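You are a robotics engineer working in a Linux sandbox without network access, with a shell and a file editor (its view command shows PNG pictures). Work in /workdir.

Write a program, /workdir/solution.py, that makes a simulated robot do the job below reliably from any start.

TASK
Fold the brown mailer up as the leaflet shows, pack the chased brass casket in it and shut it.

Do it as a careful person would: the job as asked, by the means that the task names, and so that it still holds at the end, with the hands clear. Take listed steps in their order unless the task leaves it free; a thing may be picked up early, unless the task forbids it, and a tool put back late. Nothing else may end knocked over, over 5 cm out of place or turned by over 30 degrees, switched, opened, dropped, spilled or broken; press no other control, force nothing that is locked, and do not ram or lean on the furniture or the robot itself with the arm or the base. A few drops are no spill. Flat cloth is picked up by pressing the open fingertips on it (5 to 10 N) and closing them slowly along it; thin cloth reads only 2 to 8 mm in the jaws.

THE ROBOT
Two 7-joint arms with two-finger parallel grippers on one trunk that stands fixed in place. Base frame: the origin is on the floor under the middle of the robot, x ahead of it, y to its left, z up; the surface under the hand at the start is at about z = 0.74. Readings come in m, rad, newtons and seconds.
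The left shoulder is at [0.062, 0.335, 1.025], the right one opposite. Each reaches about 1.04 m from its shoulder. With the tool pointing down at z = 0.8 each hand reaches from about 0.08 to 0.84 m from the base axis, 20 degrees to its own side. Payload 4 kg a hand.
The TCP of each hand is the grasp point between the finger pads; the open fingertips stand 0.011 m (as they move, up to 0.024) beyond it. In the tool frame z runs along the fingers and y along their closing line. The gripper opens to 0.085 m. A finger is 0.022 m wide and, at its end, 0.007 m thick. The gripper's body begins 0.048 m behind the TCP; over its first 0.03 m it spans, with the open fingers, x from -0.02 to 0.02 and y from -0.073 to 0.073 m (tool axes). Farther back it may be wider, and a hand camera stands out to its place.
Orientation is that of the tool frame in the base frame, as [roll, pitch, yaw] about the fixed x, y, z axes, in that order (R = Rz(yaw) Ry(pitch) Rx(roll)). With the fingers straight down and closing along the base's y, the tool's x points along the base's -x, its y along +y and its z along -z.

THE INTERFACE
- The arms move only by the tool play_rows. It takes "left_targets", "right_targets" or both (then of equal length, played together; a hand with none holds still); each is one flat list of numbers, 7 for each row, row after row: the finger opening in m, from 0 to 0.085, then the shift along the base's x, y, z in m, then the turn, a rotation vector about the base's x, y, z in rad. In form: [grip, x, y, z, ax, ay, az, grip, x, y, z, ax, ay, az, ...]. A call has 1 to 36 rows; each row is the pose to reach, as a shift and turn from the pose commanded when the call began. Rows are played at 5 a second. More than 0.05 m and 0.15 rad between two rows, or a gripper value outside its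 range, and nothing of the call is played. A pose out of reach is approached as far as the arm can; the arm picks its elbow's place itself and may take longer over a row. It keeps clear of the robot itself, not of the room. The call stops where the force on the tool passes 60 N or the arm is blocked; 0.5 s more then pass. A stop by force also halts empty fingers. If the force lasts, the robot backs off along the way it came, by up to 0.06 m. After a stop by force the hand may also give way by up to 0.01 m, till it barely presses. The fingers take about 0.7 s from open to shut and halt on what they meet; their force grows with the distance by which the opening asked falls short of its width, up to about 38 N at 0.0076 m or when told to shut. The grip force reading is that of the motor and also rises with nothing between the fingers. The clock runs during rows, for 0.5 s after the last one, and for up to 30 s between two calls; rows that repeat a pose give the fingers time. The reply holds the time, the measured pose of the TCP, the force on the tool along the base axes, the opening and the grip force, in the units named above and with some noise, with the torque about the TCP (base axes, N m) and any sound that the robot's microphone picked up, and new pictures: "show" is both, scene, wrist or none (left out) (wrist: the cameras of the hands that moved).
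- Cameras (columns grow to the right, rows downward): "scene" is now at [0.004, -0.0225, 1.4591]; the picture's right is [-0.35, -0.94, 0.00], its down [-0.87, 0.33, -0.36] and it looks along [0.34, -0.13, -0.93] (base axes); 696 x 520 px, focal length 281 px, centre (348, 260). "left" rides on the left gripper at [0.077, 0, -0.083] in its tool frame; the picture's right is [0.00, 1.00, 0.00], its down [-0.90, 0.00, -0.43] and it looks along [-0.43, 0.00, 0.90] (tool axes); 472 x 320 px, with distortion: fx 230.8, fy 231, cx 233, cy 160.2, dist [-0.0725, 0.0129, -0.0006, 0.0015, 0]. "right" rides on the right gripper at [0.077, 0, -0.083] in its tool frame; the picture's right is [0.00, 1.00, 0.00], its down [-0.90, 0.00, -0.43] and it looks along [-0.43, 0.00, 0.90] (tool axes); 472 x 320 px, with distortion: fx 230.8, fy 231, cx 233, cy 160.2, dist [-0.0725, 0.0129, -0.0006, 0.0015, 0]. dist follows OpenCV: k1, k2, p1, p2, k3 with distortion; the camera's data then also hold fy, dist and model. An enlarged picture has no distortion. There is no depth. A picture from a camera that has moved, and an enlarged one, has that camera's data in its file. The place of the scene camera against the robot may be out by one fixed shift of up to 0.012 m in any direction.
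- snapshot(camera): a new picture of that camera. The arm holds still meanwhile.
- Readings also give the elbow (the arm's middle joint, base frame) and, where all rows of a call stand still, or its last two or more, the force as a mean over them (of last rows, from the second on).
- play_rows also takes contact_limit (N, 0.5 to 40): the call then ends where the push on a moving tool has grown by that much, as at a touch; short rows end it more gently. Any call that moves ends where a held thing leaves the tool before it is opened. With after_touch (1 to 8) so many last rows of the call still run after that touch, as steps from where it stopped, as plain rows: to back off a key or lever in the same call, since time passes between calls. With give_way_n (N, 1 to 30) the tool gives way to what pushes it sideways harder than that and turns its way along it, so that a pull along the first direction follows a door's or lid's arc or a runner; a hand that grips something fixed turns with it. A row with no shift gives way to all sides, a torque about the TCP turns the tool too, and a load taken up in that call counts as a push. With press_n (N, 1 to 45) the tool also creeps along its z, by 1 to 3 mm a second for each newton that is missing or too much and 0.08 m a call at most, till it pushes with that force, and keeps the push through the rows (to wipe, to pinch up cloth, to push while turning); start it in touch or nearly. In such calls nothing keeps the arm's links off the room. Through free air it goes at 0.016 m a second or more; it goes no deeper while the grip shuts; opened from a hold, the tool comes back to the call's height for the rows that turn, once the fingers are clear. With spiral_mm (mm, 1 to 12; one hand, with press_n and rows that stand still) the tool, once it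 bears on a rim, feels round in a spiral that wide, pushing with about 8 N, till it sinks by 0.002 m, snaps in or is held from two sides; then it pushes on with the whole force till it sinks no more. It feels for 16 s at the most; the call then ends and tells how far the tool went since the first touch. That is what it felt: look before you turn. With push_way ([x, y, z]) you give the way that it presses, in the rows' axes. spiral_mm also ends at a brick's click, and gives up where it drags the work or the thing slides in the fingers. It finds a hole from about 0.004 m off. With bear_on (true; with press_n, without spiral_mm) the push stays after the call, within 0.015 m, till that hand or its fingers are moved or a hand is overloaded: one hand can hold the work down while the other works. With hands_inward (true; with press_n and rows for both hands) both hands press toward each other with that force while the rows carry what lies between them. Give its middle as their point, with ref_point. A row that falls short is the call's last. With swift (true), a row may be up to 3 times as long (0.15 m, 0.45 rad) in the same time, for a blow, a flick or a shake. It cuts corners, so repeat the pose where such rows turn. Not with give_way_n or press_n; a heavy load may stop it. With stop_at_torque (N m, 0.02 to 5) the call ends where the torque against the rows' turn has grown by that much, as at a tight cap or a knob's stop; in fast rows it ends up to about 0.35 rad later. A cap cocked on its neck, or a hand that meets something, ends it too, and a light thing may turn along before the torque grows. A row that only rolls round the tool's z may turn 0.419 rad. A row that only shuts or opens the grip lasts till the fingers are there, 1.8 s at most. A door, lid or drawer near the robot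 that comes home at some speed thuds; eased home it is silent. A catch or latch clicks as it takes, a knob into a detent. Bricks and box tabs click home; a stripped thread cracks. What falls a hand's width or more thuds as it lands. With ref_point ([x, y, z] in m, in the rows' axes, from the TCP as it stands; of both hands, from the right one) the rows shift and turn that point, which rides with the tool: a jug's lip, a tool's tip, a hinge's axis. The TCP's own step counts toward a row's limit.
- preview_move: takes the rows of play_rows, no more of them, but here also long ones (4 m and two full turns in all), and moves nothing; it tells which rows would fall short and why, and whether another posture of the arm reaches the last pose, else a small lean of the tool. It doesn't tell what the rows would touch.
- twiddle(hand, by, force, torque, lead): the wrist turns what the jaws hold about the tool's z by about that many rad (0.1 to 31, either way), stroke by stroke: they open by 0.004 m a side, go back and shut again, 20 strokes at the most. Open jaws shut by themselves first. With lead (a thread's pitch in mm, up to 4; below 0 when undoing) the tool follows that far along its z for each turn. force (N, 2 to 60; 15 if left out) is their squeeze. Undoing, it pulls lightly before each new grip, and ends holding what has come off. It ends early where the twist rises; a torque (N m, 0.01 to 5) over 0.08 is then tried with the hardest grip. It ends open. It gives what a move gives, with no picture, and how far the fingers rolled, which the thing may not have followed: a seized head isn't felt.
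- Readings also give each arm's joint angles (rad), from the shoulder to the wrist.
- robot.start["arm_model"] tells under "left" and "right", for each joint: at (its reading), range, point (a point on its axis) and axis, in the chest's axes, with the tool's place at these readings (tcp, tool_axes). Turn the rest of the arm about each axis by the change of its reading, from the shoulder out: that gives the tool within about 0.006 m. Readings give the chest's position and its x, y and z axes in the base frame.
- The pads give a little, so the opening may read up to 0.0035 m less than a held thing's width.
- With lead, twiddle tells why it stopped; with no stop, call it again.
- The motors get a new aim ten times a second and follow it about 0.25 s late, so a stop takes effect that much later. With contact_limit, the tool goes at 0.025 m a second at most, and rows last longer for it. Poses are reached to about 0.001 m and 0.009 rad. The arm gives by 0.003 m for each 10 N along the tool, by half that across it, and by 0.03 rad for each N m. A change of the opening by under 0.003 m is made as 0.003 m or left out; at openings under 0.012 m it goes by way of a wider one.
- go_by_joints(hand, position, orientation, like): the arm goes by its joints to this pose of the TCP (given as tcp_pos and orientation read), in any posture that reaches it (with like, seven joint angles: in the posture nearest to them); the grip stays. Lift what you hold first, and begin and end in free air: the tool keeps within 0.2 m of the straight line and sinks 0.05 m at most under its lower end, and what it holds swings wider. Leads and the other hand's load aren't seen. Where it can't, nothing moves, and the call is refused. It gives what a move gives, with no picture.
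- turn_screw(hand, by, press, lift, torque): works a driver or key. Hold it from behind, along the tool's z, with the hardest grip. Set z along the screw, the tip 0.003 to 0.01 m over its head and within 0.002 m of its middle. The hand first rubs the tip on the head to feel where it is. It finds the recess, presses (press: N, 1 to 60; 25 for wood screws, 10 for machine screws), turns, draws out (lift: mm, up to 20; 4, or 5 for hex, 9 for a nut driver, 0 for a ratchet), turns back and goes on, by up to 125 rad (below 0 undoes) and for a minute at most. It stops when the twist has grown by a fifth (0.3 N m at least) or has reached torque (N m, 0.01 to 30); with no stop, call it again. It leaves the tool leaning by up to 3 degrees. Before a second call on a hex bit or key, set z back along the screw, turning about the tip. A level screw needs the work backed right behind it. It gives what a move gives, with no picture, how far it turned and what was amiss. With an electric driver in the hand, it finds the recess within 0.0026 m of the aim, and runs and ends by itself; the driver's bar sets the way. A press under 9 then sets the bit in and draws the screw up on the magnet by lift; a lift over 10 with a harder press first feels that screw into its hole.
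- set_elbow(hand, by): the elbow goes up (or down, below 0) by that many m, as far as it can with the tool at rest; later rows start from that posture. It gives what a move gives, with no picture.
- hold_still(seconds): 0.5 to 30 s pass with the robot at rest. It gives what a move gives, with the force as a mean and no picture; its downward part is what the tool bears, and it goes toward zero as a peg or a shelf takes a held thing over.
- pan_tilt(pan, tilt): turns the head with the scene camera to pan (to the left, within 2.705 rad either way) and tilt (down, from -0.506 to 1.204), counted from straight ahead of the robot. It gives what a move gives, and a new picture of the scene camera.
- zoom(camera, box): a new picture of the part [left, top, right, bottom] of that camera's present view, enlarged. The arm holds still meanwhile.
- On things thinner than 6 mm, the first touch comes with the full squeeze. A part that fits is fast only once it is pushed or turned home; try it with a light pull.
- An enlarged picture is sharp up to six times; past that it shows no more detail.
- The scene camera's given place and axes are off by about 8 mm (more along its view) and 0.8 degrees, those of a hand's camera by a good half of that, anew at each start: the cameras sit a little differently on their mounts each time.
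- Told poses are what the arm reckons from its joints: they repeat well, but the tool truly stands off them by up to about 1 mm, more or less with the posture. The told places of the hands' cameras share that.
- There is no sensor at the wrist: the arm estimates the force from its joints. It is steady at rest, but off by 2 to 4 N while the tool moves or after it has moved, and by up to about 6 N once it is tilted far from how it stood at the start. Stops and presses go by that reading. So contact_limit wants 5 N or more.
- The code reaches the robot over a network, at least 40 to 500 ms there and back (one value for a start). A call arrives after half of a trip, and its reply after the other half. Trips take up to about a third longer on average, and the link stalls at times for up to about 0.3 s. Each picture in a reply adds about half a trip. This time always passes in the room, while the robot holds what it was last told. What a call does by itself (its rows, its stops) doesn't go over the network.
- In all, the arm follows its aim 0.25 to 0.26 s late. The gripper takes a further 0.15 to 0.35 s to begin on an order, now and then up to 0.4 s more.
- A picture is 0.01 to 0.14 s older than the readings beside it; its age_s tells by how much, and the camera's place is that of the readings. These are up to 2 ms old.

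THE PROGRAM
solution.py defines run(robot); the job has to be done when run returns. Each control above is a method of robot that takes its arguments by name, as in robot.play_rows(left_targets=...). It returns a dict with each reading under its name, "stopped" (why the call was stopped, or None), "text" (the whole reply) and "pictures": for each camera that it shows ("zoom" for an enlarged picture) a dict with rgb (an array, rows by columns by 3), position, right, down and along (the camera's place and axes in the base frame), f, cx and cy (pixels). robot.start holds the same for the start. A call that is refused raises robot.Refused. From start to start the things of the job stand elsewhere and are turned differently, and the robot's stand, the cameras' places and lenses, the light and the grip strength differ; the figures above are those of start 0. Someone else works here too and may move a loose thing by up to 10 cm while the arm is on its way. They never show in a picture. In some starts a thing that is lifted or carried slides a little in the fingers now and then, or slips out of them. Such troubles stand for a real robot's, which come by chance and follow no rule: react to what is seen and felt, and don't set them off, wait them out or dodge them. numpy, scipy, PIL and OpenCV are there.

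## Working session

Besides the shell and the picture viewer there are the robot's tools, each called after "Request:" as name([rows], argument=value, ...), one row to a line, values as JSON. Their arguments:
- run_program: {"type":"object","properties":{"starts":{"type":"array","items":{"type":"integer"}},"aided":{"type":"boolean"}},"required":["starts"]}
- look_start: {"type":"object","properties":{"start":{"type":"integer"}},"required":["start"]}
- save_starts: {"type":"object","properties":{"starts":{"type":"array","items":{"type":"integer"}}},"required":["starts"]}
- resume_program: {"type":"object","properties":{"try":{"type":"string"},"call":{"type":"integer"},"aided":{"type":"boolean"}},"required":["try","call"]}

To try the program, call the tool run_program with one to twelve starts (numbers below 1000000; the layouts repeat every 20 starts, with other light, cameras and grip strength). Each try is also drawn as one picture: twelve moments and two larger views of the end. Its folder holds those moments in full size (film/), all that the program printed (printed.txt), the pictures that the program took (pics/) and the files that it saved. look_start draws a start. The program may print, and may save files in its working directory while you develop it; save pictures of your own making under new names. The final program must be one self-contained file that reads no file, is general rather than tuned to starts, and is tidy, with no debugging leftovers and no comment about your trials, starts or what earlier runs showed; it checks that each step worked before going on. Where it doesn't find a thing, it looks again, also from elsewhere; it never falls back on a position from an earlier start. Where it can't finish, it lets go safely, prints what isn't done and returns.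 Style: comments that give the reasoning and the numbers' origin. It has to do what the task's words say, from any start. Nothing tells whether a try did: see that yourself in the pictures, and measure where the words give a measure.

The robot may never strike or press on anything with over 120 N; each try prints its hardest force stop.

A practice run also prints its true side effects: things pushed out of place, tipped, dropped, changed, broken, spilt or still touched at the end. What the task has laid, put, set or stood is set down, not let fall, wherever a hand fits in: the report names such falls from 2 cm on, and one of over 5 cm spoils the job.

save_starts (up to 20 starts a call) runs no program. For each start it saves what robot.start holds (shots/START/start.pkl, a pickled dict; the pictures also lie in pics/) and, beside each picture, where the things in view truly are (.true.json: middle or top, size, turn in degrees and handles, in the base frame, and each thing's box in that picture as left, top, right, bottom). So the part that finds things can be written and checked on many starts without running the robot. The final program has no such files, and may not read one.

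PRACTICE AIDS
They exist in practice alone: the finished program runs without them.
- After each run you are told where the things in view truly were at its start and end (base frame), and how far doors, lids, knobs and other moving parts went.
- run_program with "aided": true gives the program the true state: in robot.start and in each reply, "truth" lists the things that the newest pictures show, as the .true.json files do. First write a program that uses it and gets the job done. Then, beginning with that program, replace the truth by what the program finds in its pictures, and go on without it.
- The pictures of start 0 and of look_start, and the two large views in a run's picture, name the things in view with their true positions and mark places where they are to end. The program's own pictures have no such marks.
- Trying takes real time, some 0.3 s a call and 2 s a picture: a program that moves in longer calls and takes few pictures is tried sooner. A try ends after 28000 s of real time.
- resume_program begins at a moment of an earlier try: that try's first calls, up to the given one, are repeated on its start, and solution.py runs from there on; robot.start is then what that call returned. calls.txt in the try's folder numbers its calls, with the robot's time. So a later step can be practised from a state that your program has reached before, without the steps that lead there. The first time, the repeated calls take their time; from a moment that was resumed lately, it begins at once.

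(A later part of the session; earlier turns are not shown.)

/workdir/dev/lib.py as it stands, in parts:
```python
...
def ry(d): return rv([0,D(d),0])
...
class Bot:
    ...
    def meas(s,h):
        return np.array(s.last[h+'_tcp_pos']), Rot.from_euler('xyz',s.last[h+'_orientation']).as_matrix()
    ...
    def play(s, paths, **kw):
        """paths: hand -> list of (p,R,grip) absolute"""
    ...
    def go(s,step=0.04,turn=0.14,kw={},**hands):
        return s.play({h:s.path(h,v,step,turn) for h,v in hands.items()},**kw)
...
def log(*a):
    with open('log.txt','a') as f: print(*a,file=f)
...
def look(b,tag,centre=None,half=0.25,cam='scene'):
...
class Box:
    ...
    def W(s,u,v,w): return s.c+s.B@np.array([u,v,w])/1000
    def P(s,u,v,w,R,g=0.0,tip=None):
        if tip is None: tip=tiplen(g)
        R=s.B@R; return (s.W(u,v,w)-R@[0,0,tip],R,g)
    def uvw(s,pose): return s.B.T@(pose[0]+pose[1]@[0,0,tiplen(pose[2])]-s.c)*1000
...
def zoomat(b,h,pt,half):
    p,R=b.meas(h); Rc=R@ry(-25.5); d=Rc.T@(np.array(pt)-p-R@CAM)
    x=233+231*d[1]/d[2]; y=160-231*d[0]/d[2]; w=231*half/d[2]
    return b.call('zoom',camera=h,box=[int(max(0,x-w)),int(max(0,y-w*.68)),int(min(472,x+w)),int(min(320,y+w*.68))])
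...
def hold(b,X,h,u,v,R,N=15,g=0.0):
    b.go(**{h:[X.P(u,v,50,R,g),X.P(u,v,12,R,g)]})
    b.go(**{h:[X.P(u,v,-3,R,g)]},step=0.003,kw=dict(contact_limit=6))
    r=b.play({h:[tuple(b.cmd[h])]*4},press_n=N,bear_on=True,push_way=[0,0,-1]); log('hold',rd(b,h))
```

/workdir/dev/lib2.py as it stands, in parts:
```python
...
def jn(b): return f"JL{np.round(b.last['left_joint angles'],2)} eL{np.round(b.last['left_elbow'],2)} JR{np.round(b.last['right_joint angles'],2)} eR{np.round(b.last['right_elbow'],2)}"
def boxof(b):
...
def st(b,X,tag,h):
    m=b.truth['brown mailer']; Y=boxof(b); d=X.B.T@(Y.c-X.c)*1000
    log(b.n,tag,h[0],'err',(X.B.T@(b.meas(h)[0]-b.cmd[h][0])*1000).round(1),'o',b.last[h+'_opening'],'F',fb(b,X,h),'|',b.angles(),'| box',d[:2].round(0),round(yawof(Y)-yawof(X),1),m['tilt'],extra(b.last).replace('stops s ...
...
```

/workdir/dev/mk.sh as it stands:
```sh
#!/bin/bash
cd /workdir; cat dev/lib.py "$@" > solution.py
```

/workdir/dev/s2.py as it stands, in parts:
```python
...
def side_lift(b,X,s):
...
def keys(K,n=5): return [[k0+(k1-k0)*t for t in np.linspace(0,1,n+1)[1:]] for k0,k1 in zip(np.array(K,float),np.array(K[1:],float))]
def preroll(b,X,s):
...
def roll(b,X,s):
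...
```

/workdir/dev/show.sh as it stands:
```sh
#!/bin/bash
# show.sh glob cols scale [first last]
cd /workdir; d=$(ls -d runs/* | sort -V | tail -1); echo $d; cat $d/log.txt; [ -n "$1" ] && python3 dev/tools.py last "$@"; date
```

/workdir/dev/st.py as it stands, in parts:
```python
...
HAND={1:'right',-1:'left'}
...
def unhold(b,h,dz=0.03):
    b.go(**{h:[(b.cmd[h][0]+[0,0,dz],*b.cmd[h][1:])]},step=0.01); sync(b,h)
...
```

```bash
cd /workdir; dev/show.sh '*right' 4 1.0 | grep -v -e OFF -e '^JL' -e ' at ear' -e ' ear [lr]' -e ' over ' -e ' reach' | sed 's/ [lr] err .* F / F/' | cut -c1-190
```

```text
runs/035_start0
2 begin FW=16 L=6 TF=1 [0.346, -0.131, 0.742] -89.0 0
hold l p[ 0.3162 -0.1308  0.7683] F[-6.2 10.6 36.3] o0.0
7 touch [  0.2 257.5   5. ] F[-0.3  0.3  1.4] | FW=16 L=7 TF=1 | box [ 1. -0.] -0.0 0 stopped in row 6 (right hand): the force on the tool changed by as much as was asked; the commanded pose
9 push2 F[0.7 0.8 1.9] | BW=88 FW=16 L=21 TF=2 | box [1. 0.] 0.0 0 
16 held F[ 0.9 15.2  6.1] | BW=142 FW=16 LBE=-17 L=-37 RBE=-17 | box [ 1. -0.] 0.3 0 
17 free F[-1.1 -1.9  1.5] | BW=96 FW=16 LBE=-6 L=-16 RBE=-6 | box [ 1. -0.] 0.3 0 
19 done F[-0.9 -0.2 -0.8] | BW=81 FW=16 LBE=-6 L=-16 RBE=-6 | box [ 1. -0.] 0.1 0 
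22 shoved F[ 0.6  1.1 -0.7] | BW=73 FW=16 LBE=-6 L=-16 RBE=-6 | box [ 0. 89.] -0.1 0 
23 shoved BW=73 FW=16 LBE=-6 L=-16 RBE=-6 [0.435, -0.131, 0.741] -90.0 0
CALL 23
hold r p[ 0.453  -0.1338  0.7638] F[-8.1 -4.9 34.2] o0.0
29 round F[-1.5  0.3  0. ] | BW=73 FW=16 LBE=-6 L=-16 RBE=-6 | box [-0. -0.] -0.0 0 
34 held F[ 2.8 -2.4  9.2] | BW=73 FW=144 LBE=-6 LFE=-21 L=-16 RBE=-6 RFE=-21 | box [-0.  4.] -0.8 0 
35 free F[-0.6  0.5  0.5] | BW=73 FW=85 LBE=-6 LFE=-9 L=-16 RBE=-6 RFE=-9 | box [-0.  4.] -0.7 0 
38 front BW=73 FW=85 LBE=-6 LFE=-9 L=-16 RBE=-6 RFE=-9 [0.437, -0.131, 0.741] -90.0 0
CALL 38
hold r p[ 0.4362 -0.1612  0.7659] F[-9.  -4.5 39.5] o0.0
46 90 F[-2.5  1.1  0.4] | BW=83 FW=85 LBE=93 LFE=-9 LLW=-2 L=-16 RBE=-6 RFE=-9 | box [-0.  1.] -0.1 0 
48 held F[-0.6 -0.1 -0.2] | BW=72 FW=85 LBE=141 LFE=-9 LLW=-2 L=-16 RBE=-6 RFE=-9 | box [-0.  1.] -0.1 0 
49 free F[-0.2 -0.1 -1.2] | BW=71 FW=85 LBE=80 LFE=-9 LLW=-2 L=-16 RBE=-6 RFE=-9 | box [-0.  1.] -0.1 0 
51 90 F[-1.2  0.1 -0.4] | BW=71 FW=84 LBE=80 LFE=91 LLW=-2 L=-16 RBE=-6 RFE=-9 | box [0. 0.] 0.0 0 
53 held F[-0.7  0.2 -1.3] | BW=71 FW=76 LBE=80 LFE=144 LLW=-2 L=-16 RBE=-6 RFE=-9 | box [0. 0.] 0.0 0 
54 free F[ 0.5  0.6 -1.3] | BW=71 FW=75 LBE=80 LFE=82 LLW=-2 L=-16 RBE=-6 RFE=-9 | box [0. 0.] 0.0 0 
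58 left ears FW=75 LBE=80 LFE=82 LLW=-2 RBE=-6 RFE=-9 [0.438, -0.131, 0.741] -90.0 0
hold l p[ 0.4395 -0.0997  0.766 ] F[-8.2 10.9 37.2] o0.0
65 90 F[ 2.3  0.1 -0.8] | BW=86 FW=75 LBE=80 LFE=82 L=-16 RBE=93 RFE=-9 RLW=-2 | box [-0.  0.] 0.2 0 
67 held F[ 0.7 -0.7  0.1] | BW=72 FW=75 LBE=80 LFE=82 L=-16 RBE=140 RFE=-9 RLW=-2 | box [0. 1.] 0.1 0 
68 free F[-0.9 -0.7 -0.9] | BW=71 FW=75 LBE=80 LFE=82 L=-16 RBE=80 RFE=-9 RLW=-2 | box [0. 1.] 0.1 0 
70 90 F[ 2.5 -0.8 -1.5] | BW=71 FW=85 LBE=80 LFE=82 LLW=-2 L=-16 RBE=80 RFE=97 | box [0. 0.] -0.0 0 
72 held F[1.3 0.1 0. ] | BW=71 FW=75 LBE=80 LFE=82 LLW=-2 L=-16 RBE=80 RFE=146 | box [0. 0.] -0.0 0 
73 free F[-0.4 -0.7  0.4] | BW=71 FW=74 LBE=80 LFE=82 LLW=-2 L=-16 RBE=80 RFE=83 | box [0. 0.] 0.0 0 
75 right ears BW=71 FW=74 LBE=80 LFE=82 LLW=-2 L=-16 RBE=80 RFE=83 RLW=-2 [0.439, -0.132, 0.741] -90.0 0
CALL 75
77 pinch F[-1.9 -1.3  0.7] | BW=71 FW=73 LBE=80 LFE=82 LLW=-2 L=-16 RBE=80 RFE=90 | box [1. 1.] 0.5 0 
78 up F[0.3 0.2 3.2] | BW=71 FW=91 LBE=80 LFE=82 L=-16 RBE=80 RFE=90 RLW=-2 | box [1. 1.] 0.5 0 
79 let go F[ 1.4 -0.6  0. ] | BW=71 FW=86 LBE=80 LFE=82 L=-16 RBE=80 RFE=83 RLW=-2 | box [1. 1.] 0.5 0 
83 in w0=0.4 F[ 4.3 -0.   3.4] | BW=71 FW=86 LBE=80 LFE=82 LLW=-2 L=-16 RBE=80 RFE=83 | box [ 0. -0.] 0.0 0 
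84 arc F[ 5.2 -0.1 -1.3] | BW=71 FW=86 LBE=80 LFE=82 L=-16 RBE=80 RFE=83 RIW=7 RLW=-2 ROW=6 RWT=8 | box [ 0. -0.] -0.0 0 
85 arc F[-0.4 -0.8 -0.5] | BW=71 FW=86 LBE=80 LFE=82 L=-16 RBE=80 RFE=83 RIW=-2 RLW=-2 RWT=5 | box [ 0. -0.] 0.0 0 
86 held F[-0.5 -0.8 -0.6] | BW=71 FW=86 LBE=80 LFE=82 L=-16 RBE=80 RFE=83 RIW=-2 RLW=-2 RWT=5 | box [ 0. -0.] 0.0 0 
87 free F[ 0.8 -0.2  1.5] | BW=71 FW=86 LBE=80 LFE=82 LLW=-2 L=-16 RBE=80 RFE=83 RIW=-2 RWT=5 | box [ 0. -0.] 0.0 0 
88 under F[ 8.3 -1.8  0.5] | BW=71 FW=86 LBE=80 LFE=82 LLW=-2 L=-16 RBE=80 RFE=83 RIW=-1 RWT=5 | box [ 0. -0.] 0.0 0 
89 raised F[ 3.3 -0.7  0.4] | BW=71 FW=86 LBE=80 LFE=82 L=-16 RBE=80 RFE=83 RIW=44 RLW=-2 ROW=10 RWT=21 | box [0. 0.] -0.1 0 
90 pinched F[-0.3  1.1  0.5] | BW=71 FW=86 LBE=80 LFE=82 L=-16 RBE=80 RFE=83 RIW=42 RLW=-2 ROW=12 RWT=21 | box [0. 0.] -0.1 0 
91 root F[ 2.1  1.3 -1.2] | BW=71 FW=86 LBE=80 LFE=82 L=-16 RBE=80 RFE=83 RIW=27 RLW=-2 ROW=52 RWT=13 | box [0. 0.] -0.1 0 
92 root F[ 6.   1.  -2.7] | BW=71 FW=84 LBE=80 LFE=82 L=-16 RBE=93 RFE=102 RIW=11 RLW=-2 ROW=91 RWT=6 | box [0. 0.] -0.1 0 
93 held F[ 5.7  1.  -3.1] | BW=71 FW=84 LBE=80 LFE=82 L=-16 RBE=94 RFE=103 RIW=11 RLW=-2 ROW=92 RWT=6 | box [0. 0.] -0.1 0 
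95 let go F[ 0.1  0.4 -0.6] | BW=71 FW=84 LBE=80 LFE=82 L=-16 RBE=80 RFE=83 RIW=22 RLW=-2 ROW=50 RWT=9 | box [1. 0.] -0.3 0 
96 lifted BW=71 FW=84 LBE=80 LFE=82 L=-16 RBE=80 RFE=83 RIW=22 RLW=-2 ROW=50 RWT=9 [0.44, -0.134, 0.741] -90.0 0
CALL 96
100 pinch F[-1.7 -0.2  0.4] | BW=71 LBE=89 LFE=82 LLW=-1 L=-16 RBE=80 RFE=83 RIW=22 RLW=-2 RWT=9 | box [-4.  1.] 1.4 0 
101 up F[ 0.2 -0.1  1.2] | BW=91 FW=84 LBE=88 LFE=82 LLW=-1 L=-16 RFE=83 RIW=22 RLW=-2 RWT=9 | box [0. 2.] 2.2 0 
CALL 101
102 behind F[-1.1  0.   0.6] | BW=91 LBE=88 LFE=82 LLW=-1 L=-16 RFE=83 RIW=22 RLW=-2 ROW=48 RWT=9 | box [-0.  1.] 0.5 0 
103 pre [ 88. 115.  38.] F[ 0.3 -0.  -0.1] | BW=91 LBE=88 LFE=82 LLW=-1 L=-16 RBE=89 RFE=88 RIW=25 RLW=-2 ROW=83 RWT=11 | box [0. 1.] 0.3 0 
104 pre [ 91. 160.  40.] F[1.7 0.3 1.9] | BW=91 LBE=88 LFE=82 LLW=-1 L=-16 RBE=90 RFE=90 RIW=46 RLW=-2 ROW=90 RWT=24 | box [-1.  0.] 0.0 0 
105 pre [ 91. 200.  44.] F[-1.9  0.1  2.5] | BW=91 FW=83 LBE=88 LFE=82 LLW=-1 L=-16 RBE=90 RFE=90 RIW=51 ROW=90 RWT=54 | box [-0.  0.] 0.1 0 
106 pre [ 90. 228.  48.] F[-2.3 -0.3  3.2] | BW=91 FW=83 LBE=88 LFE=82 LLW=-1 RBE=90 RFE=90 RIW=53 RLW=-2 ROW=90 RWT=83 | box [0. 0.] 0.1 0 
107 held F[-1.7 -0.3  3. ] | BW=91 FW=83 LBE=88 LFE=82 LLW=-1 RBE=90 RFE=89 RIW=51 RLW=-2 ROW=90 RWT=85 | box [0. 0.] 0.1 0 
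108 free F[-1.2 -1.5  0.9] | BW=91 LBE=88 LFE=82 LLW=-1 L=-16 RBE=87 RFE=83 RIW=28 RLW=-2 ROW=51 RWT=47 | box [-0.  1.] 0.4 0 
CALL 108
109 behind F[-1.5 -2.3 -0.1] | BW=91 LBE=88 LFE=82 LLW=-1 L=-16 RBE=87 RFE=83 RIW=28 RLW=-2 ROW=51 RWT=47 | box [ 0. -0.] 0.0 0 
110 die [ 65. 165.] g=0.0592 F[ 0.2 -0.6  1.4] | BW=91 LBE=88 LFE=82 LLW=-1 L=-16 RBE=88 RFE=84 RIW=36 RLW=-2 ROW=62 RWT=65 | box [0. 0.] 0.3 0 
111 die [ 80. 185.] g=0.0566 F[ 0.5 -1.   1.6] | BW=91 FW=83 LBE=88 LFE=82 LLW=-1 RBE=89 RFE=87 RIW=36 RLW=-2 ROW=80 RWT=66 | box [0. 0.] 0.0 0 
112 die [ 88. 200.] g=0.0549 F[ 0.5 -0.8  0.5] | BW=91 FW=83 LBE=88 LFE=82 LLW=-1 RBE=89 RFE=89 RIW=39 RLW=-2 ROW=86 RWT=70 | box [-0. -0.] -0.0 0 
114 die [ 89. 220.] g=0.0439 F[ 0.1 -1.3  0.2] | BW=91 FW=83 LBE=88 LFE=82 LLW=-1 RBE=89 RFE=89 RIW=47 RLW=-2 ROW=87 RWT=81 | box [-0. -0.] -0.0 0 
115 die [ 89. 240.] g=0.0302 F[ 0.1 -0.4  2.2] | BW=91 FW=83 LBE=88 LFE=82 LLW=-1 RBE=89 RFE=89 RIW=61 RLW=-2 ROW=88 RWT=87 | box [-1. -1.] -0.5 0 
117 die [ 89. 258.] g=0.0176 F[-1.1 -1.2  2.6] | BW=91 FW=83 LBE=88 LFE=82 LLW=-1 RBE=89 RFE=89 RIW=75 RLW=-2 ROW=89 RWT=89 | box [ 0. -0.] -0.0 0 
118 die [ 89. 268.] g=0.0112 F[-2.2 -2.   4.9] | BW=91 FW=84 LBE=88 LFE=82 LLW=-1 RBE=89 RFE=89 RIW=89 RLW=-2 ROW=89 RWT=79 | box [ 0. -0.] 0.1 0 
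119 pinch F[ 0.5 -1.4  7.9] | BW=91 FW=84 LBE=88 LFE=82 LLW=-1 RBE=90 RFE=90 RIW=110 RLW=-2 ROW=90 RWT=70 | box [-1.  0.] -0.0 0 
CALL 120
121 down F[ 1.3 -4.2 20.7] | BW=91 FW=84 LBE=88 LFE=82 LLW=-1 RBE=90 RFE=90 RIW=110 RLW=-2 ROW=90 RWT=70 | box [-1.  0.] -0.0 0 
122 let go F[ 0.2  0.1 -2.1] | BW=91 LBE=86 LFE=82 LLW=-1 RBE=90 RFE=90 RIW=106 RLW=-2 ROW=90 RWT=73 | box [2. 3.] 2.1 0 
124 rolled BW=91 LBE=86 LFE=82 LLW=-1 RBE=90 RFE=90 RIW=106 RLW=-2 ROW=90 RWT=73 [0.446, -0.136, 0.742] -85.0 0
126 free BW=91 LBE=80 LFE=82 LLW=-1 L=-16 RBE=90 RFE=90 RIW=106 RLW=-2 ROW=90 RWT=73 [0.446, -0.136, 0.741] -85.0 0
CALL 126
/workdir/runs/035_start0 4
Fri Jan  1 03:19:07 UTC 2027
```

```bash
cd /workdir
cat >> dev/s2.py <<'E'
def seat(b,X,s,v,N=25):
    h=HAND[s]
    b.go(**{h:[X.P(s*89.5,v,95,V),X.P(s*89.5,v,68,V)]})
    b.go(**{h:[X.P(s*89.5,v,54,V)]},step=0.002,kw=dict(contact_limit=6)); st(b,X,f'touch {X.uvw((*b.meas(h),0)).round(1)}',h)
    b.play({h:[tuple(b.cmd[h])]*8},press_n=N,push_way=[0,0,-1]); st(b,X,f'press {X.uvw((*b.meas(h),0)).round(1)}',h)
    unhold(b,h,0.02); st(b,X,'off',h)
E
cat > dev/r.py <<'E'
def run(robot):
    b=Bot(robot); look(b,'begin',centre=[0.44,-0.13,0.74]); X=boxof(b)
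    log(list(b.last.keys())); log(b.last['text'][-400:])
    b.go(left=[X.P(-170,-20,150,V)])
    b.go(right=[X.P(60,20,130,V)]); zoomat(b,'right',X.W(86,0,10),0.07)
    seat(b,X,1,-22,20); seat(b,X,1,-22,35); seat(b,X,1,0,35)
    b.go(right=[X.P(60,20,130,V)]); zoomat(b,'right',X.W(86,0,10),0.07); look(b,'end')
E
dev/mk.sh dev/lib2.py dev/kin.py dev/st.py dev/s2.py dev/r.py; tail -1 runs/035_start0/calls.txt
```

```text
165 359.9 s zoom
```

Request:
resume_program(try="035_start0", call=165, aided=true)

```text
start 0: the program ran to its end; ended at 387 s after 20 calls; force stops 0; side effects: none; picture: runs/036_start0/film.png
truly, at the start (base frame, m): brown mailer middle [0.385, -0.175, 0.741], turned -42.0 degrees; chased brass casket middle [0.482, 0.148, 0.756], turned -176.0 degrees; brown mailer inside top [0.387, -0.172, 0.743], turned -42.0 degrees; brown mailer right inner wall middle [0.522, -0.299, 0.741], turned to 0.0 degrees (shut 90.0, open 0.0); brown mailer right wall top middle [0.499, -0.278, 0.741], turned to 0.0 degrees (shut 90.0, open 0.0); brown mailer right outer wall middle [0.475, -0.256, 0.741], turned to -0.0 degrees (shut 90.0, open 0.0); brown mailer right front ear middle [0.415, -0.311, 0.741], turned to -0.0 degrees (shut 90.0, open 0.0); brown mailer right back ear middle [0.523, -0.19, 0.741], turned to 0.0 degrees (shut 90.0, open 0.0); brown mailer right lid wing middle [0.571, -0.122, 0.741], turned to 0.0 degrees (shut 90.0, open 0.0); brown mailer tuck flap middle [0.546, 0.004, 0.741], turned to -0.0 degrees (shut 90.0, open 0.0); brown mailer front wall middle [0.33, -0.236, 0.741], turned to 0.0 degrees (shut 90.0, open 0.0); brown mailer back wall middle [0.44, -0.113, 0.741], turned to -0.0 degrees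 (shut 90.0, open 0.0); brown mailer left lid wing middle [0.418, 0.016, 0.741], turned to 0.0 degrees (shut 90.0, open 0.0); brown mailer lid middle [0.494, -0.053, 0.741], turned to -0.0 degrees (shut 90.0, open 0.0); leaflet middle [0.798, -0.084, 0.873], turned -101.0 degrees; brown mailer left back ear middle [0.355, -0.038, 0.741], turned to 0.0 degrees (shut 90.0, open 0.0)
truly, at the end (base frame, m): brown mailer middle [0.446, -0.135, 0.741], turned -85.0 degrees; chased brass casket middle [0.482, 0.148, 0.756], turned -176.0 degrees; brown mailer inside top [0.45, -0.135, 0.743], turned -85.0 degrees; brown mailer right lid wing middle [0.523, -0.232, 0.85], turned to -1.4 degrees (shut 90.0, open 0.0); brown mailer lid middle [0.514, -0.13, 0.849], turned to -16.1 degrees (shut 90.0, open 0.0); brown mailer tuck flap middle [0.534, -0.128, 0.923], turned to -0.0 degrees (shut 90.0, open 0.0); brown mailer right wall top middle [0.454, -0.225, 0.798], turned to 92.7 degrees (shut 90.0, open 0.0); brown mailer left lid wing middle [0.506, -0.027, 0.85], turned to -1.4 degrees (shut 90.0, open 0.0); brown mailer right inner wall middle [0.454, -0.222, 0.77], turned to 86.5 degrees (shut 90.0, open 0.0); brown mailer right back ear middle [0.484, -0.223, 0.768], turned to 89.5 degrees (shut 90.0, open 0.0); brown mailer right outer wall middle [0.454, -0.229, 0.77], turned to 89.5 degrees (shut 90.0, open 0.0); brown mailer right front ear middle [0.423, -0.228, 0.769], turned to 89.5 degrees (shut 90.0, open 0.0); brown mailer back wall middle [0.5, -0.131, 0.77], turned to 90.5 degrees (shut 90.0, open 0.0); brown mailer front wall middle [0.392, -0.14, 0.77], turned to 88.0 degrees (shut 90.0, open 0.0); brown mailer left front ear middle [0.407, -0.045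, 0.769], turned to 81.7 degrees (shut 90.0, open 0.0); brown mailer left back ear middle [0.469, -0.039, 0.768], turned to 80.4 degrees (shut 90.0, open 0.0)
truly, parts that move: brown mailer right inner wall turns from 90 (shut) to 0 (open) degrees: 0 at the start, -1.6 to 110.1 on the way, 86.5 at the end; brown mailer right wall top turns from 90 (shut) to 0 (open) degrees: 0 at the start, 0 to 93.9 on the way, 92.7 at the end; brown mailer right outer wall turns from 90 (shut) to 0 (open) degrees: -0 at the start, -0 to 91.5 on the way, 89.5 at the end; brown mailer right front ear turns from 90 (shut) to 0 (open) degrees: -0 at the start, -21.1 to 146.1 on the way, 89.5 at the end; brown mailer right back ear turns from 90 (shut) to 0 (open) degrees: 0 at the start, -17.2 to 141 on the way, 89.5 at the end; brown mailer right lid wing turns from 90 (shut) to 0 (open) degrees: 0 at the start, -1.6 to 0 on the way, -1.4 at the end; brown mailer tuck flap turns from 90 (shut) to 0 (open) degrees: -0 at the start, -0 to 2 on the way, -0 at the end; brown mailer front wall turns from 90 (shut) to 0 (open) degrees: 0 at the start, 0 to 143.9 on the way, 88 at the end
```

```bash
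cd /workdir; dev/show.sh '*zoom' 2 1.0 | grep -v -e OFF | sed 's/ [lr] err .* F / F/' | cut -c1-330
```

```text
runs/036_start0
2 begin BW=91 LBE=80 LFE=82 LLW=-1 L=-16 RBE=90 RFE=90 RIW=106 RLW=-2 ROW=90 RWT=73 [0.446, -0.136, 0.741] -85.0 0
['stopped', 'text', 'time_s', 'left_tcp_pos', 'left_orientation', 'left_force', 'left_moment', 'left_opening', 'left_grasp_force', 'left_joint angles', 'left_elbow', 'right_tcp_pos', 'right_orientation', 'right_force', 'right_moment', 'right_opening', 'right_grasp_force', 'right_joint angles', 'right_elbow', 'chest position', 'c
3.97 times; it has an f, cx and cy of its own
7 touch [ 89.3 -22.   60.3] F[ 1.1 -0.1  1.5] | BW=90 FW=88 LBE=80 LFE=82 LLW=-1 L=-16 RBE=90 RFE=90 RIW=98 RLW=-2 ROW=90 RWT=81 | box [-0. -0.] 0.1 0 heard: click, click | stopped in row 8 (right hand): the force on the tool changed by as much as was asked; the commanded pose now lies on the row's line, as far along as the tool
8 press [ 88.3 -21.8  59.3] F[ 0.6 -5.  20. ] | BW=90 FW=88 LBE=80 LFE=82 LLW=-1 L=-16 RBE=90 RFE=90 RIW=95 RLW=-2 ROW=90 RWT=85 | box [-0. -0.] 0.1 0 
9 off F[-0.3 -1.4 -0.7] | BW=90 FW=88 LBE=80 LFE=82 LLW=-1 L=-16 RBE=90 RFE=90 RIW=94 RLW=-2 ROW=90 RWT=85 | box [-0. -0.] 0.1 0 
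11 touch [ 89.7 -21.6  59.8] F[-0.2 -0.5  1.3] | BW=90 FW=88 LBE=80 LFE=82 LLW=-1 L=-16 RBE=90 RFE=90 RIW=94 RLW=-2 ROW=90 RWT=85 | box [-0.  0.] -0.0 0 stopped in row 8 (right hand): the force on the tool changed by as much as was asked; the commanded pose now lies on the row's line, as far along as the tool go
12 press [ 88.6 -21.8  58.6] F[ 1.5 -6.9 35. ] | BW=90 FW=88 LBE=80 LFE=82 LLW=-1 L=-16 RBE=90 RFE=90 RIW=86 RLW=-2 ROW=90 RWT=94 | box [-1.  0.] -0.0 0 
13 off F[-0.6 -1.  -0.8] | BW=90 FW=88 LBE=80 LFE=82 LLW=-1 L=-16 RBE=90 RFE=90 RIW=87 RLW=-2 ROW=90 RWT=93 | box [-1. -0.] 0.1 0 
15 touch [89.7  0.3 59.2] F[-0.8 -1.9  1. ] | BW=90 FW=88 LBE=80 LFE=82 LLW=-1 L=-16 RBE=90 RFE=90 RIW=87 RLW=-2 ROW=90 RWT=93 | box [-1.  0.] -0.0 0 stopped in row 8 (right hand): the force on the tool changed by as much as was asked; the commanded pose now lies on the row's line, as far along as the tool go
16 press [88.7  0.5 58.6] F[ 1.8 -8.8 36.4] | BW=90 FW=88 LBE=80 LFE=82 LLW=-1 L=-16 RBE=90 RFE=90 RIW=86 RLW=-2 ROW=90 RWT=94 | box [-1.  0.] -0.0 0 
17 off F[-0.5 -1.6 -0.3] | BW=90 FW=88 LBE=80 LFE=82 LLW=-1 L=-16 RBE=90 RFE=90 RIW=86 RLW=-1 ROW=90 RWT=93 | box [-1.  0.] -0.0 0 
20 end BW=90 FW=88 LBE=80 LFE=82 LLW=-1 L=-16 RBE=90 RFE=90 RIW=86 RLW=-1 ROW=90 RWT=93 [0.446, -0.135, 0.741] -85.0 0
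/workdir/runs/036_start0 5
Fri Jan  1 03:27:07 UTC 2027
```

View /workdir/pics/m.png

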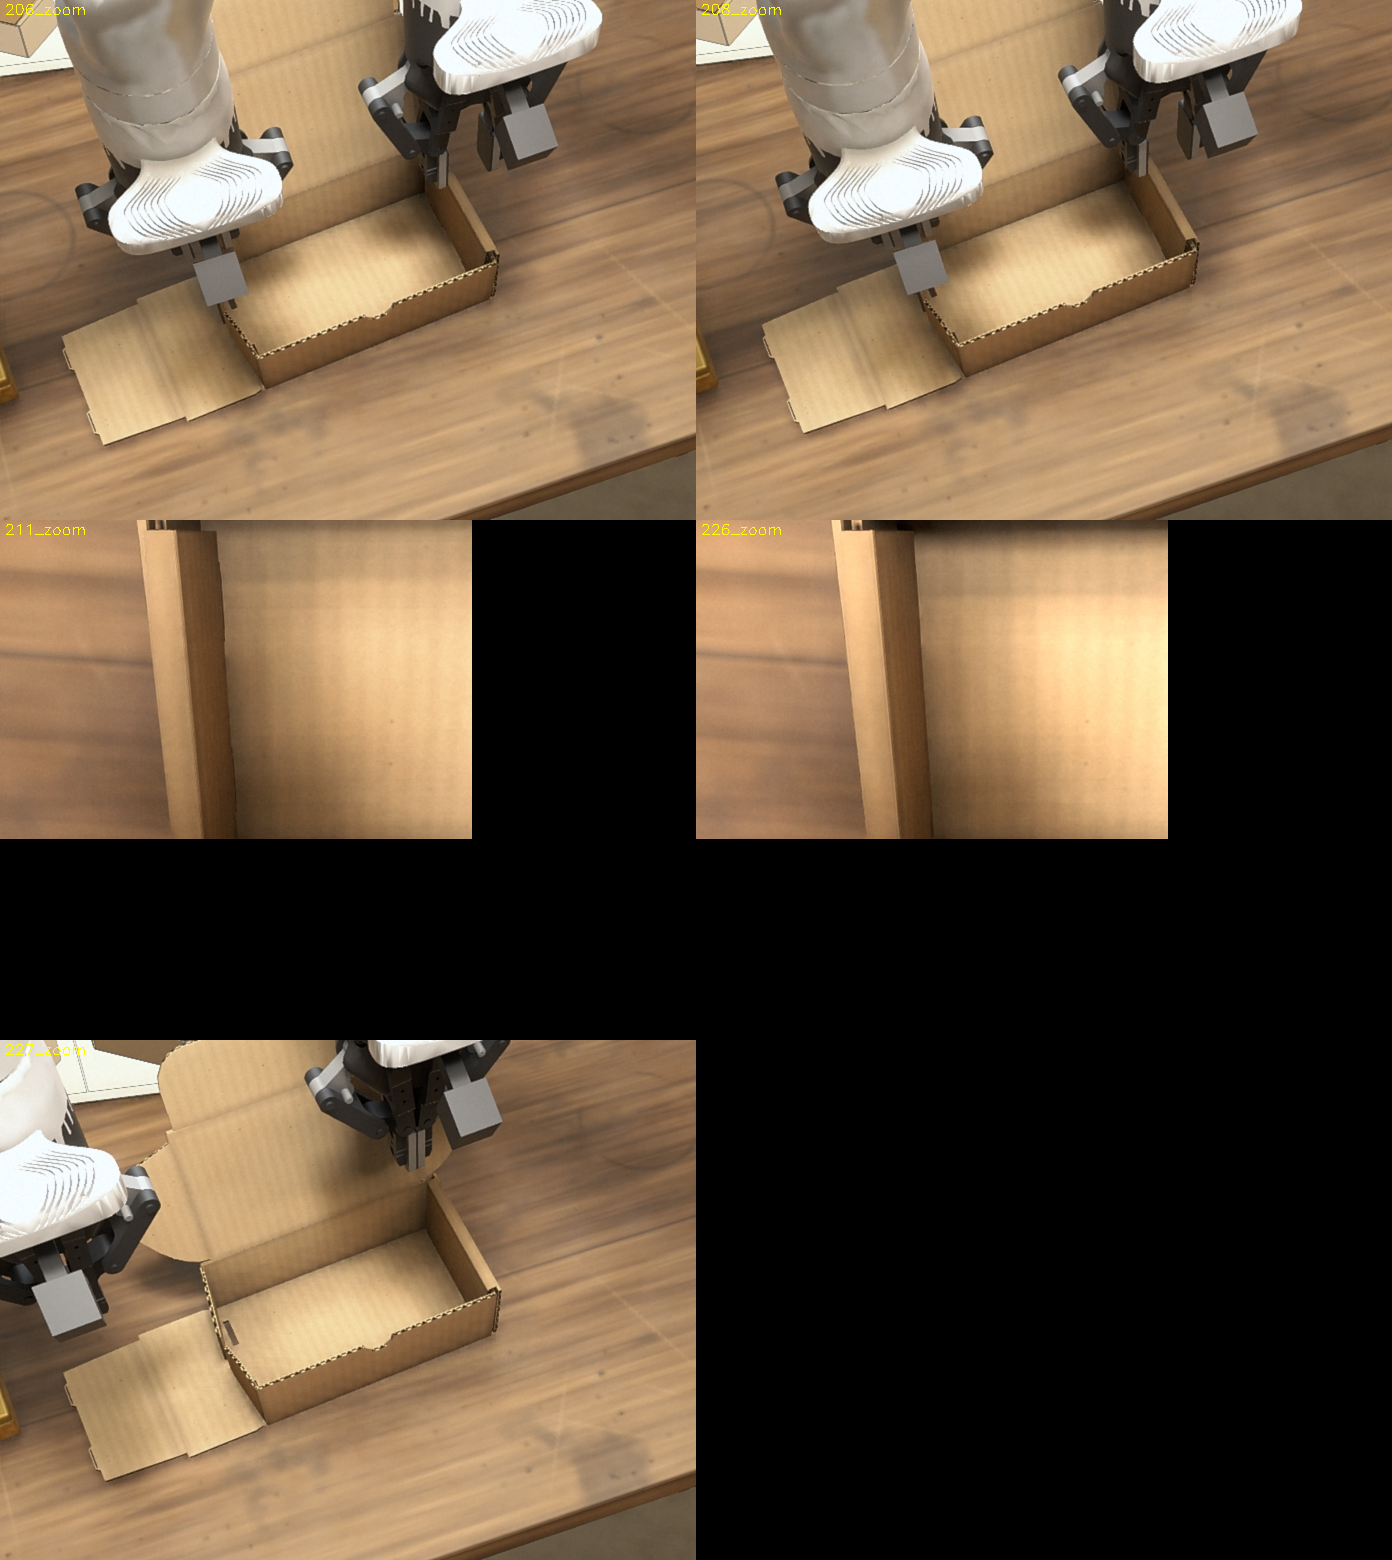

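```bash
cd /workdir
cat > dev/r.py <<'E'
def run(robot):
    b=Bot(robot); look(b,'begin',centre=[0.44,-0.13,0.74]); X=boxof(b)
    Rh=ry(11)@V; b.go(right=[X.P(26,0,100,Rh)]); hold(b,X,'right',26,0,Rh,N=38)
    side_lift(b,X,-1); log(jn(b)); X=boxof(b); log('CALL',b.n)
    preroll(b,X,-1); X=boxof(b); log('CALL',b.n)
    roll(b,X,-1); X=boxof(b); log(jn(b))
    seat(b,X,-1,0,35); unhold(b,'right'); b.go(right=[X.P(26,0,100,Rh),X.P(200,-20,150,V)],left=[X.P(-90,0,100,V),X.P(-200,-20,150,V)]); look(b,'end'); log('CALL',b.n)
E
dev/mk.sh dev/lib2.py dev/kin.py dev/st.py dev/s2.py dev/r.py; tail -1 runs/036_start0/calls.txt
```

```text
185 386.8 s zoom
```

Request:
resume_program(try="036_start0", call=185, aided=true)

```text
start 0: the program ran to its end; ended at 486 s after 51 calls; force stops 0; side effects: none; picture: runs/037_start0/film.png
truly, at the start (base frame, m): brown mailer middle [0.385, -0.175, 0.741], turned -42.0 degrees; chased brass casket middle [0.482, 0.148, 0.756], turned -176.0 degrees; brown mailer inside top [0.387, -0.172, 0.743], turned -42.0 degrees; brown mailer right inner wall middle [0.522, -0.299, 0.741], turned to 0.0 degrees (shut 90.0, open 0.0); brown mailer right wall top middle [0.499, -0.278, 0.741], turned to 0.0 degrees (shut 90.0, open 0.0); brown mailer right outer wall middle [0.475, -0.256, 0.741], turned to -0.0 degrees (shut 90.0, open 0.0); brown mailer right front ear middle [0.415, -0.311, 0.741], turned to -0.0 degrees (shut 90.0, open 0.0); brown mailer right back ear middle [0.523, -0.19, 0.741], turned to 0.0 degrees (shut 90.0, open 0.0); brown mailer right lid wing middle [0.571, -0.122, 0.741], turned to 0.0 degrees (shut 90.0, open 0.0); brown mailer tuck flap middle [0.546, 0.004, 0.741],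 turned to -0.0 degrees (shut 90.0, open 0.0); brown mailer front wall middle [0.33, -0.236, 0.741], turned to 0.0 degrees (shut 90.0, open 0.0); brown mailer back wall middle [0.44, -0.113, 0.741], turned to -0.0 degrees (shut 90.0, open 0.0); brown mailer left lid wing middle [0.418, 0.016, 0.741], turned to 0.0 degrees (shut 90.0, open 0.0); brown mailer lid middle [0.494, -0.053, 0.741], turned to -0.0 degrees (shut 90.0, open 0.0); leaflet middle [0.798, -0.084, 0.873], turned -101.0 degrees; brown mailer left back ear middle [0.355, -0.038, 0.741], turned to 0.0 degrees (shut 90.0, open 0.0)
truly, at the end (base frame, m): brown mailer middle [0.448, -0.132, 0.741], turned -85.0 degrees; chased brass casket middle [0.482, 0.148, 0.756], turned -176.0 degrees; brown mailer inside top [0.452, -0.132, 0.743], turned -85.0 degrees; brown mailer left inner wall middle [0.434, 0.032, 0.795], turned to 3.4 degrees (shut 90.0, open 0.0); brown mailer right lid wing middle [0.527, -0.228, 0.849], turned to -1.4 degrees (shut 90.0, open 0.0); brown mailer left lid wing middle [0.51, -0.024, 0.849], turned to -1.4 degrees (shut 90.0, open 0.0); brown mailer left wall top middle [0.435, 0.014, 0.769], turned to 24.7 degrees (shut 90.0, open 0.0); brown mailer right wall top middle [0.456, -0.222, 0.798], turned to 92.7 degrees (shut 90.0, open 0.0); brown mailer left front ear middle [0.409, -0.041, 0.769], turned to 80.8 degrees (shut 90.0, open 0.0); brown mailer right outer wall middle [0.456, -0.225, 0.77], turned to 89.5 degrees (shut 90.0, open 0.0); brown mailer left outer wall middle [0.438, -0.014, 0.754], turned to 26.3 degrees (shut 90.0, open 0.0); brown mailer right front ear middle [0.425, -0.225, 0.769], turned to 89.5 degrees (shut 90.0, open 0.0); brown mailer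 right inner wall middle [0.455, -0.218, 0.77], turned to 86.6 degrees (shut 90.0, open 0.0); brown mailer left back ear middle [0.471, -0.036, 0.769], turned to 81.1 degrees (shut 90.0, open 0.0); brown mailer lid middle [0.518, -0.126, 0.849], turned to -16.2 degrees (shut 90.0, open 0.0); brown mailer tuck flap middle [0.54, -0.124, 0.922], turned to -0.0 degrees (shut 90.0, open 0.0)
truly, parts that move: brown mailer right inner wall turns from 90 (shut) to 0 (open) degrees: 0 at the start, 0 to 106.1 on the way, 86.6 at the end; brown mailer right wall top turns from 90 (shut) to 0 (open) degrees: 0 at the start, 0 to 93.9 on the way, 92.7 at the end; brown mailer right outer wall turns from 90 (shut) to 0 (open) degrees: -0 at the start, -0 to 90.4 on the way, 89.5 at the end; brown mailer right front ear turns from 90 (shut) to 0 (open) degrees: -0 at the start, -0 to 90 on the way, 89.5 at the end; brown mailer right back ear turns from 90 (shut) to 0 (open) degrees: 0 at the start, 0 to 0 on the way, 0 at the end; brown mailer right lid wing turns from 90 (shut) to 0 (open) degrees: 0 at the start, -1.5 to 0 on the way, -1.4 at the end; brown mailer tuck flap turns from 90 (shut) to 0 (open) degrees: -0 at the start, -0 to -0 on the way, -0 at the end; brown mailer front wall turns from 90 (shut) to 0 (open) degrees: 0 at the start, 0 to 88.7 on the way, 88.6 at the end
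```

```bash
cd /workdir; dev/show.sh '*zoom' 2 1.0 | grep -v -e OFF | sed 's/ [lr] err .* F / F/; s/RBE=.* | box/| box/' | cut -c1-200
```

```text
runs/037_start0
2 begin BW=90 FW=88 LBE=80 LFE=82 LLW=-1 L=-16 RFE=90 RIW=86 RLW=-1 ROW=90 RWT=93 [0.446, -0.135, 0.741] -85.0 0
hold r p[ 0.4493 -0.1668  0.766 ] F[-8.8 -4.6 38.3] o0.0
10 in w0=0.2 F[-2.8  0.2  3.7] | BW=90 FW=88 LBE=80 LFE=82 L=-16 RFE=90 RIW=87 RLW=-1 ROW=90 RWT=93 | box [0. 0.] -0.0 0 
11 arc F[-3.   1.1 -1.1] | BW=90 FW=88 LBE=80 LFE=82 LIW=6 LLW=-1 LOW=6 LWT=7 L=-16 RFE=90 RIW=87 ROW=90 RWT=93 | box [-0.  0.] -0.1 0 
12 arc F[ 0.6 -0.4  0.1] | BW=90 FW=88 LBE=80 LFE=82 LIW=-1 LLW=-1 LWT=7 L=-16 RFE=90 RIW=87 ROW=90 RWT=93 | box [0. 0.] -0.0 0 
13 held F[ 0.6 -0.5  0.1] | BW=90 FW=88 LBE=80 LFE=82 LIW=-1 LLW=-1 LWT=7 L=-16 RFE=89 RIW=87 ROW=90 RWT=93 | box [0. 0.] 0.0 0 
14 free F[-0.2 -0.4  0.2] | BW=90 FW=88 LBE=80 LFE=82 LIW=-1 LWT=7 L=-16 RFE=89 RIW=87 RLW=-1 ROW=90 RWT=93 | box [0. 0.] 0.0 0 
15 under F[-5.2 -0.8  0.1] | BW=90 FW=88 LBE=80 LFE=82 LWT=7 L=-16 RFE=89 RIW=87 RLW=-1 ROW=90 RWT=93 | box [0. 0.] 0.0 0 
16 raised F[-3.2  0.2 -1.2] | BW=90 FW=88 LBE=80 LFE=82 LIW=14 LLW=-1 LOW=15 LWT=40 L=-16 RFE=89 RIW=87 ROW=90 RWT=93 | box [-0.  0.] 0.1 0 
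17 pinched F[ 4.3  0.2 -0.7] | BW=90 FW=88 LBE=80 LFE=82 LIW=18 LLW=-1 LOW=16 LWT=40 L=-16 RFE=89 RIW=87 ROW=90 RWT=93 | box [-0.  0.] 0.1 0 
18 root F[ 4.4  2.5 -8.7] | BW=89 FW=88 LBE=86 LFE=85 LIW=12 LLW=-1 LOW=53 LWT=24 L=-16 RFE=89 RIW=87 ROW=90 RWT=93 | box [-0.  1.] 0.1 0 
19 root F[ -4.7   1.1 -12.4] | BW=89 FW=88 LBE=90 LFE=90 LIW=3 LLW=-1 LOW=90 LWT=14 L=-16 RFE=89 RIW=87 ROW=90 RWT=93 | box [-1.  1.] 0.1 1 
20 held F[ -4.5   2.2 -12.6] | BW=89 FW=88 LBE=90 LFE=90 LIW=3 LLW=-1 LOW=90 LWT=14 L=-16 RFE=89 RIW=87 ROW=90 RWT=93 | box [-1.  1.] 0.1 1 
22 let go F[ 1.  -0.2  0.3] | BW=89 FW=88 LBE=85 LFE=84 LIW=6 LLW=-1 LWT=19 L=-16 RFE=89 RIW=87 RLW=-1 ROW=90 RWT=93 | box [-1.  1.] 0.6 0 
JL[ 0.48  0.74 -0.55  1.39  0.44  1.22  1.95] eL[0.31 0.2  1.34] JR[-0.22  0.84 -0.73  1.97  0.7   0.54  2.32] eR[ 0.36 -0.41  1.31]
CALL 22
23 behind F[1.6 0.9 1. ] | BW=89 FW=88 LBE=85 LFE=84 LIW=6 LLW=-1 LOW=49 LWT=19 L=-16 RFE=89 RIW=87 ROW=90 RWT=93 | box [-0.  0.] -0.1 0 
24 pre [ 88. 115.  38.] F[ 0.3 -0.4 -0.4] | BW=89 FW=88 LBE=85 LFE=84 LIW=6 LLW=-1 LOW=49 LWT=19 L=-16 RFE=89 RIW=87 ROW=90 RWT=93 | box [-0.  0.] -0.1 0 
25 pre [ 91. 160.  40.] F[0.9 0.4 0.1] | BW=89 FW=88 LBE=85 LFE=84 LIW=6 LLW=-1 LOW=49 LWT=19 L=-16 RFE=89 RIW=87 ROW=90 RWT=93 | box [-0.  0.] -0.1 0 
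26 pre [ 91. 200.  44.] F[ 0.8 -0.3  0.2] | BW=89 FW=88 LBE=85 LFE=84 LIW=6 LLW=-1 LOW=49 LWT=19 L=-16 RFE=89 RIW=87 ROW=90 RWT=93 | box [-0.  0.] -0.1 0 
27 pre [ 90. 228.  48.] F[ 0.2 -0.1  1.1] | BW=89 FW=88 LBE=85 LFE=84 LIW=6 LLW=-1 LOW=49 LWT=19 L=-16 RFE=89 RIW=87 ROW=90 RWT=93 | box [-0.  0.] -0.1 0 
28 held F[ 0.3 -0.1  1.2] | BW=89 FW=88 LBE=85 LFE=84 LIW=6 LLW=-1 LOW=49 LWT=19 L=-16 RFE=89 RIW=87 ROW=90 RWT=93 | box [-0.  0.] -0.1 0 
29 free F[ 1.5 -0.4 -1.2] | BW=89 FW=88 LBE=85 LFE=84 LIW=6 LLW=-1 LOW=49 LWT=19 L=-16 RFE=89 RIW=87 ROW=90 RWT=93 | box [-0.  0.] -0.1 0 
CALL 29
30 behind F[ 0.2  0.2 -0.7] | BW=89 FW=88 LBE=82 LFE=82 LIW=4 LLW=-1 LOW=34 LWT=15 L=-16 RFE=89 RIW=87 ROW=90 RWT=93 | box [0. 0.] 0.0 0 
31 die [ 65. 165.] g=0.0592 F[-0.9 -0.6  0.6] | BW=89 FW=88 LBE=80 LFE=82 LIW=3 LLW=-1 LOW=26 LWT=25 L=-16 RFE=89 RIW=87 ROW=90 RWT=93 | box [0. 0.] 0.0 0 
32 die [ 80. 185.] g=0.0566 F[-0.4 -0.2 -0.1] | BW=89 FW=88 LBE=80 LFE=82 LIW=3 LLW=-1 LOW=26 LWT=25 L=-16 RFE=89 RIW=87 ROW=90 RWT=93 | box [0. 0.] 0.0 0 
33 die [ 88. 200.] g=0.0549 F[ 0.2 -0.7 -0.6] | BW=89 FW=88 LBE=84 LFE=84 LIW=3 LLW=-1 LOW=26 LWT=25 L=-16 RFE=89 RIW=87 ROW=90 RWT=93 | box [0. 0.] 0.0 0 
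35 die [ 89. 220.] g=0.0439 F[ 0.9 -1.1  1. ] | BW=89 FW=88 LBE=85 LFE=85 LIW=3 LLW=-1 LOW=26 LWT=25 L=-16 RFE=89 RIW=87 ROW=90 RWT=93 | box [0. 0.] 0.0 0 
36 die [ 89. 240.] g=0.0302 F[ 1.4 -0.4  0.5] | BW=89 FW=88 LBE=84 LFE=84 LIW=3 LLW=-1 LOW=26 LWT=25 L=-16 RFE=89 RIW=87 ROW=90 RWT=93 | box [0. 0.] 0.0 0 
38 die [ 89. 258.] g=0.0176 F[ 0.1  0.2 -0.2] | BW=89 FW=88 LBE=85 LFE=86 LIW=3 LLW=-1 LOW=26 LWT=25 L=-16 RFE=89 RIW=87 ROW=90 RWT=93 | box [0. 0.] 0.0 0 
39 die [ 89. 268.] g=0.0112 F[ 0.4  0.1 -1.4] | BW=89 FW=88 LBE=85 LFE=85 LIW=3 LLW=-1 LOW=26 LWT=25 L=-16 RFE=89 RIW=87 ROW=90 RWT=93 | box [0. 0.] 0.0 0 
40 pinch F[ 0.5  0.1 -1.1] | BW=89 FW=88 LBE=90 LFE=90 LIW=3 LLW=-1 LOW=26 LWT=25 L=-16 RFE=89 RIW=87 ROW=90 RWT=93 | box [0. 0.] 0.0 0 
CALL 41
42 down F[-0.9 -2.1  8.7] | BW=89 FW=88 LBE=91 LFE=91 LIW=3 LLW=-1 LOW=26 LWT=25 L=-16 RFE=89 RIW=87 ROW=90 RWT=93 | box [0. 0.] 0.0 0 
43 let go F[ 0.6 -0.9  0.5] | BW=89 FW=88 LBE=81 LFE=82 LIW=3 LLW=-1 LOW=26 LWT=25 L=-16 RFE=89 RIW=87 ROW=90 RWT=93 | box [0. 0.] 0.0 0 
JL[ 0.54  0.74 -0.42  1.45  0.33  1.01  2.02] eL[0.31 0.19 1.34] JR[-0.23  0.84 -0.73  1.97  0.7   0.54  2.32] eR[ 0.36 -0.41  1.31]
46 touch [-89.7   0.2  53.4] F[-1.2  0.1  1.2] | BW=89 FW=88 LBE=81 LFE=82 LIW=3 LLW=-1 LOW=26 LWT=25 L=-16 RFE=89 RIW=87 ROW=90 RWT=93 | box [0. 0.] 0.0 0 
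47 press [-88.8   0.4  36.1] F[-7.6 -6.7 34.9] | BW=89 FW=89 LBE=81 LFE=82 LIW=3 LLW=-1 LOW=26 LWT=25 L=-16 RFE=90 RIW=87 ROW=90 RWT=93 | box [0. 0.] -0.0 0 
48 off F[1.2 0.5 1.6] | BW=89 FW=89 LBE=81 LFE=81 LIW=3 LLW=-1 LOW=26 LWT=25 L=-16 RFE=90 RIW=87 ROW=90 RWT=93 | box [0. 0.] -0.0 0 
51 end LBE=81 LFE=81 LIW=3 LLW=-1 LOW=26 LWT=25 L=-16 RFE=90 RIW=87 RLW=-1 ROW=90 RWT=93 [0.448, -0.132, 0.741] -85.0 0
CALL 51
/workdir/runs/037_start0 3
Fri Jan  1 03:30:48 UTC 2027
```

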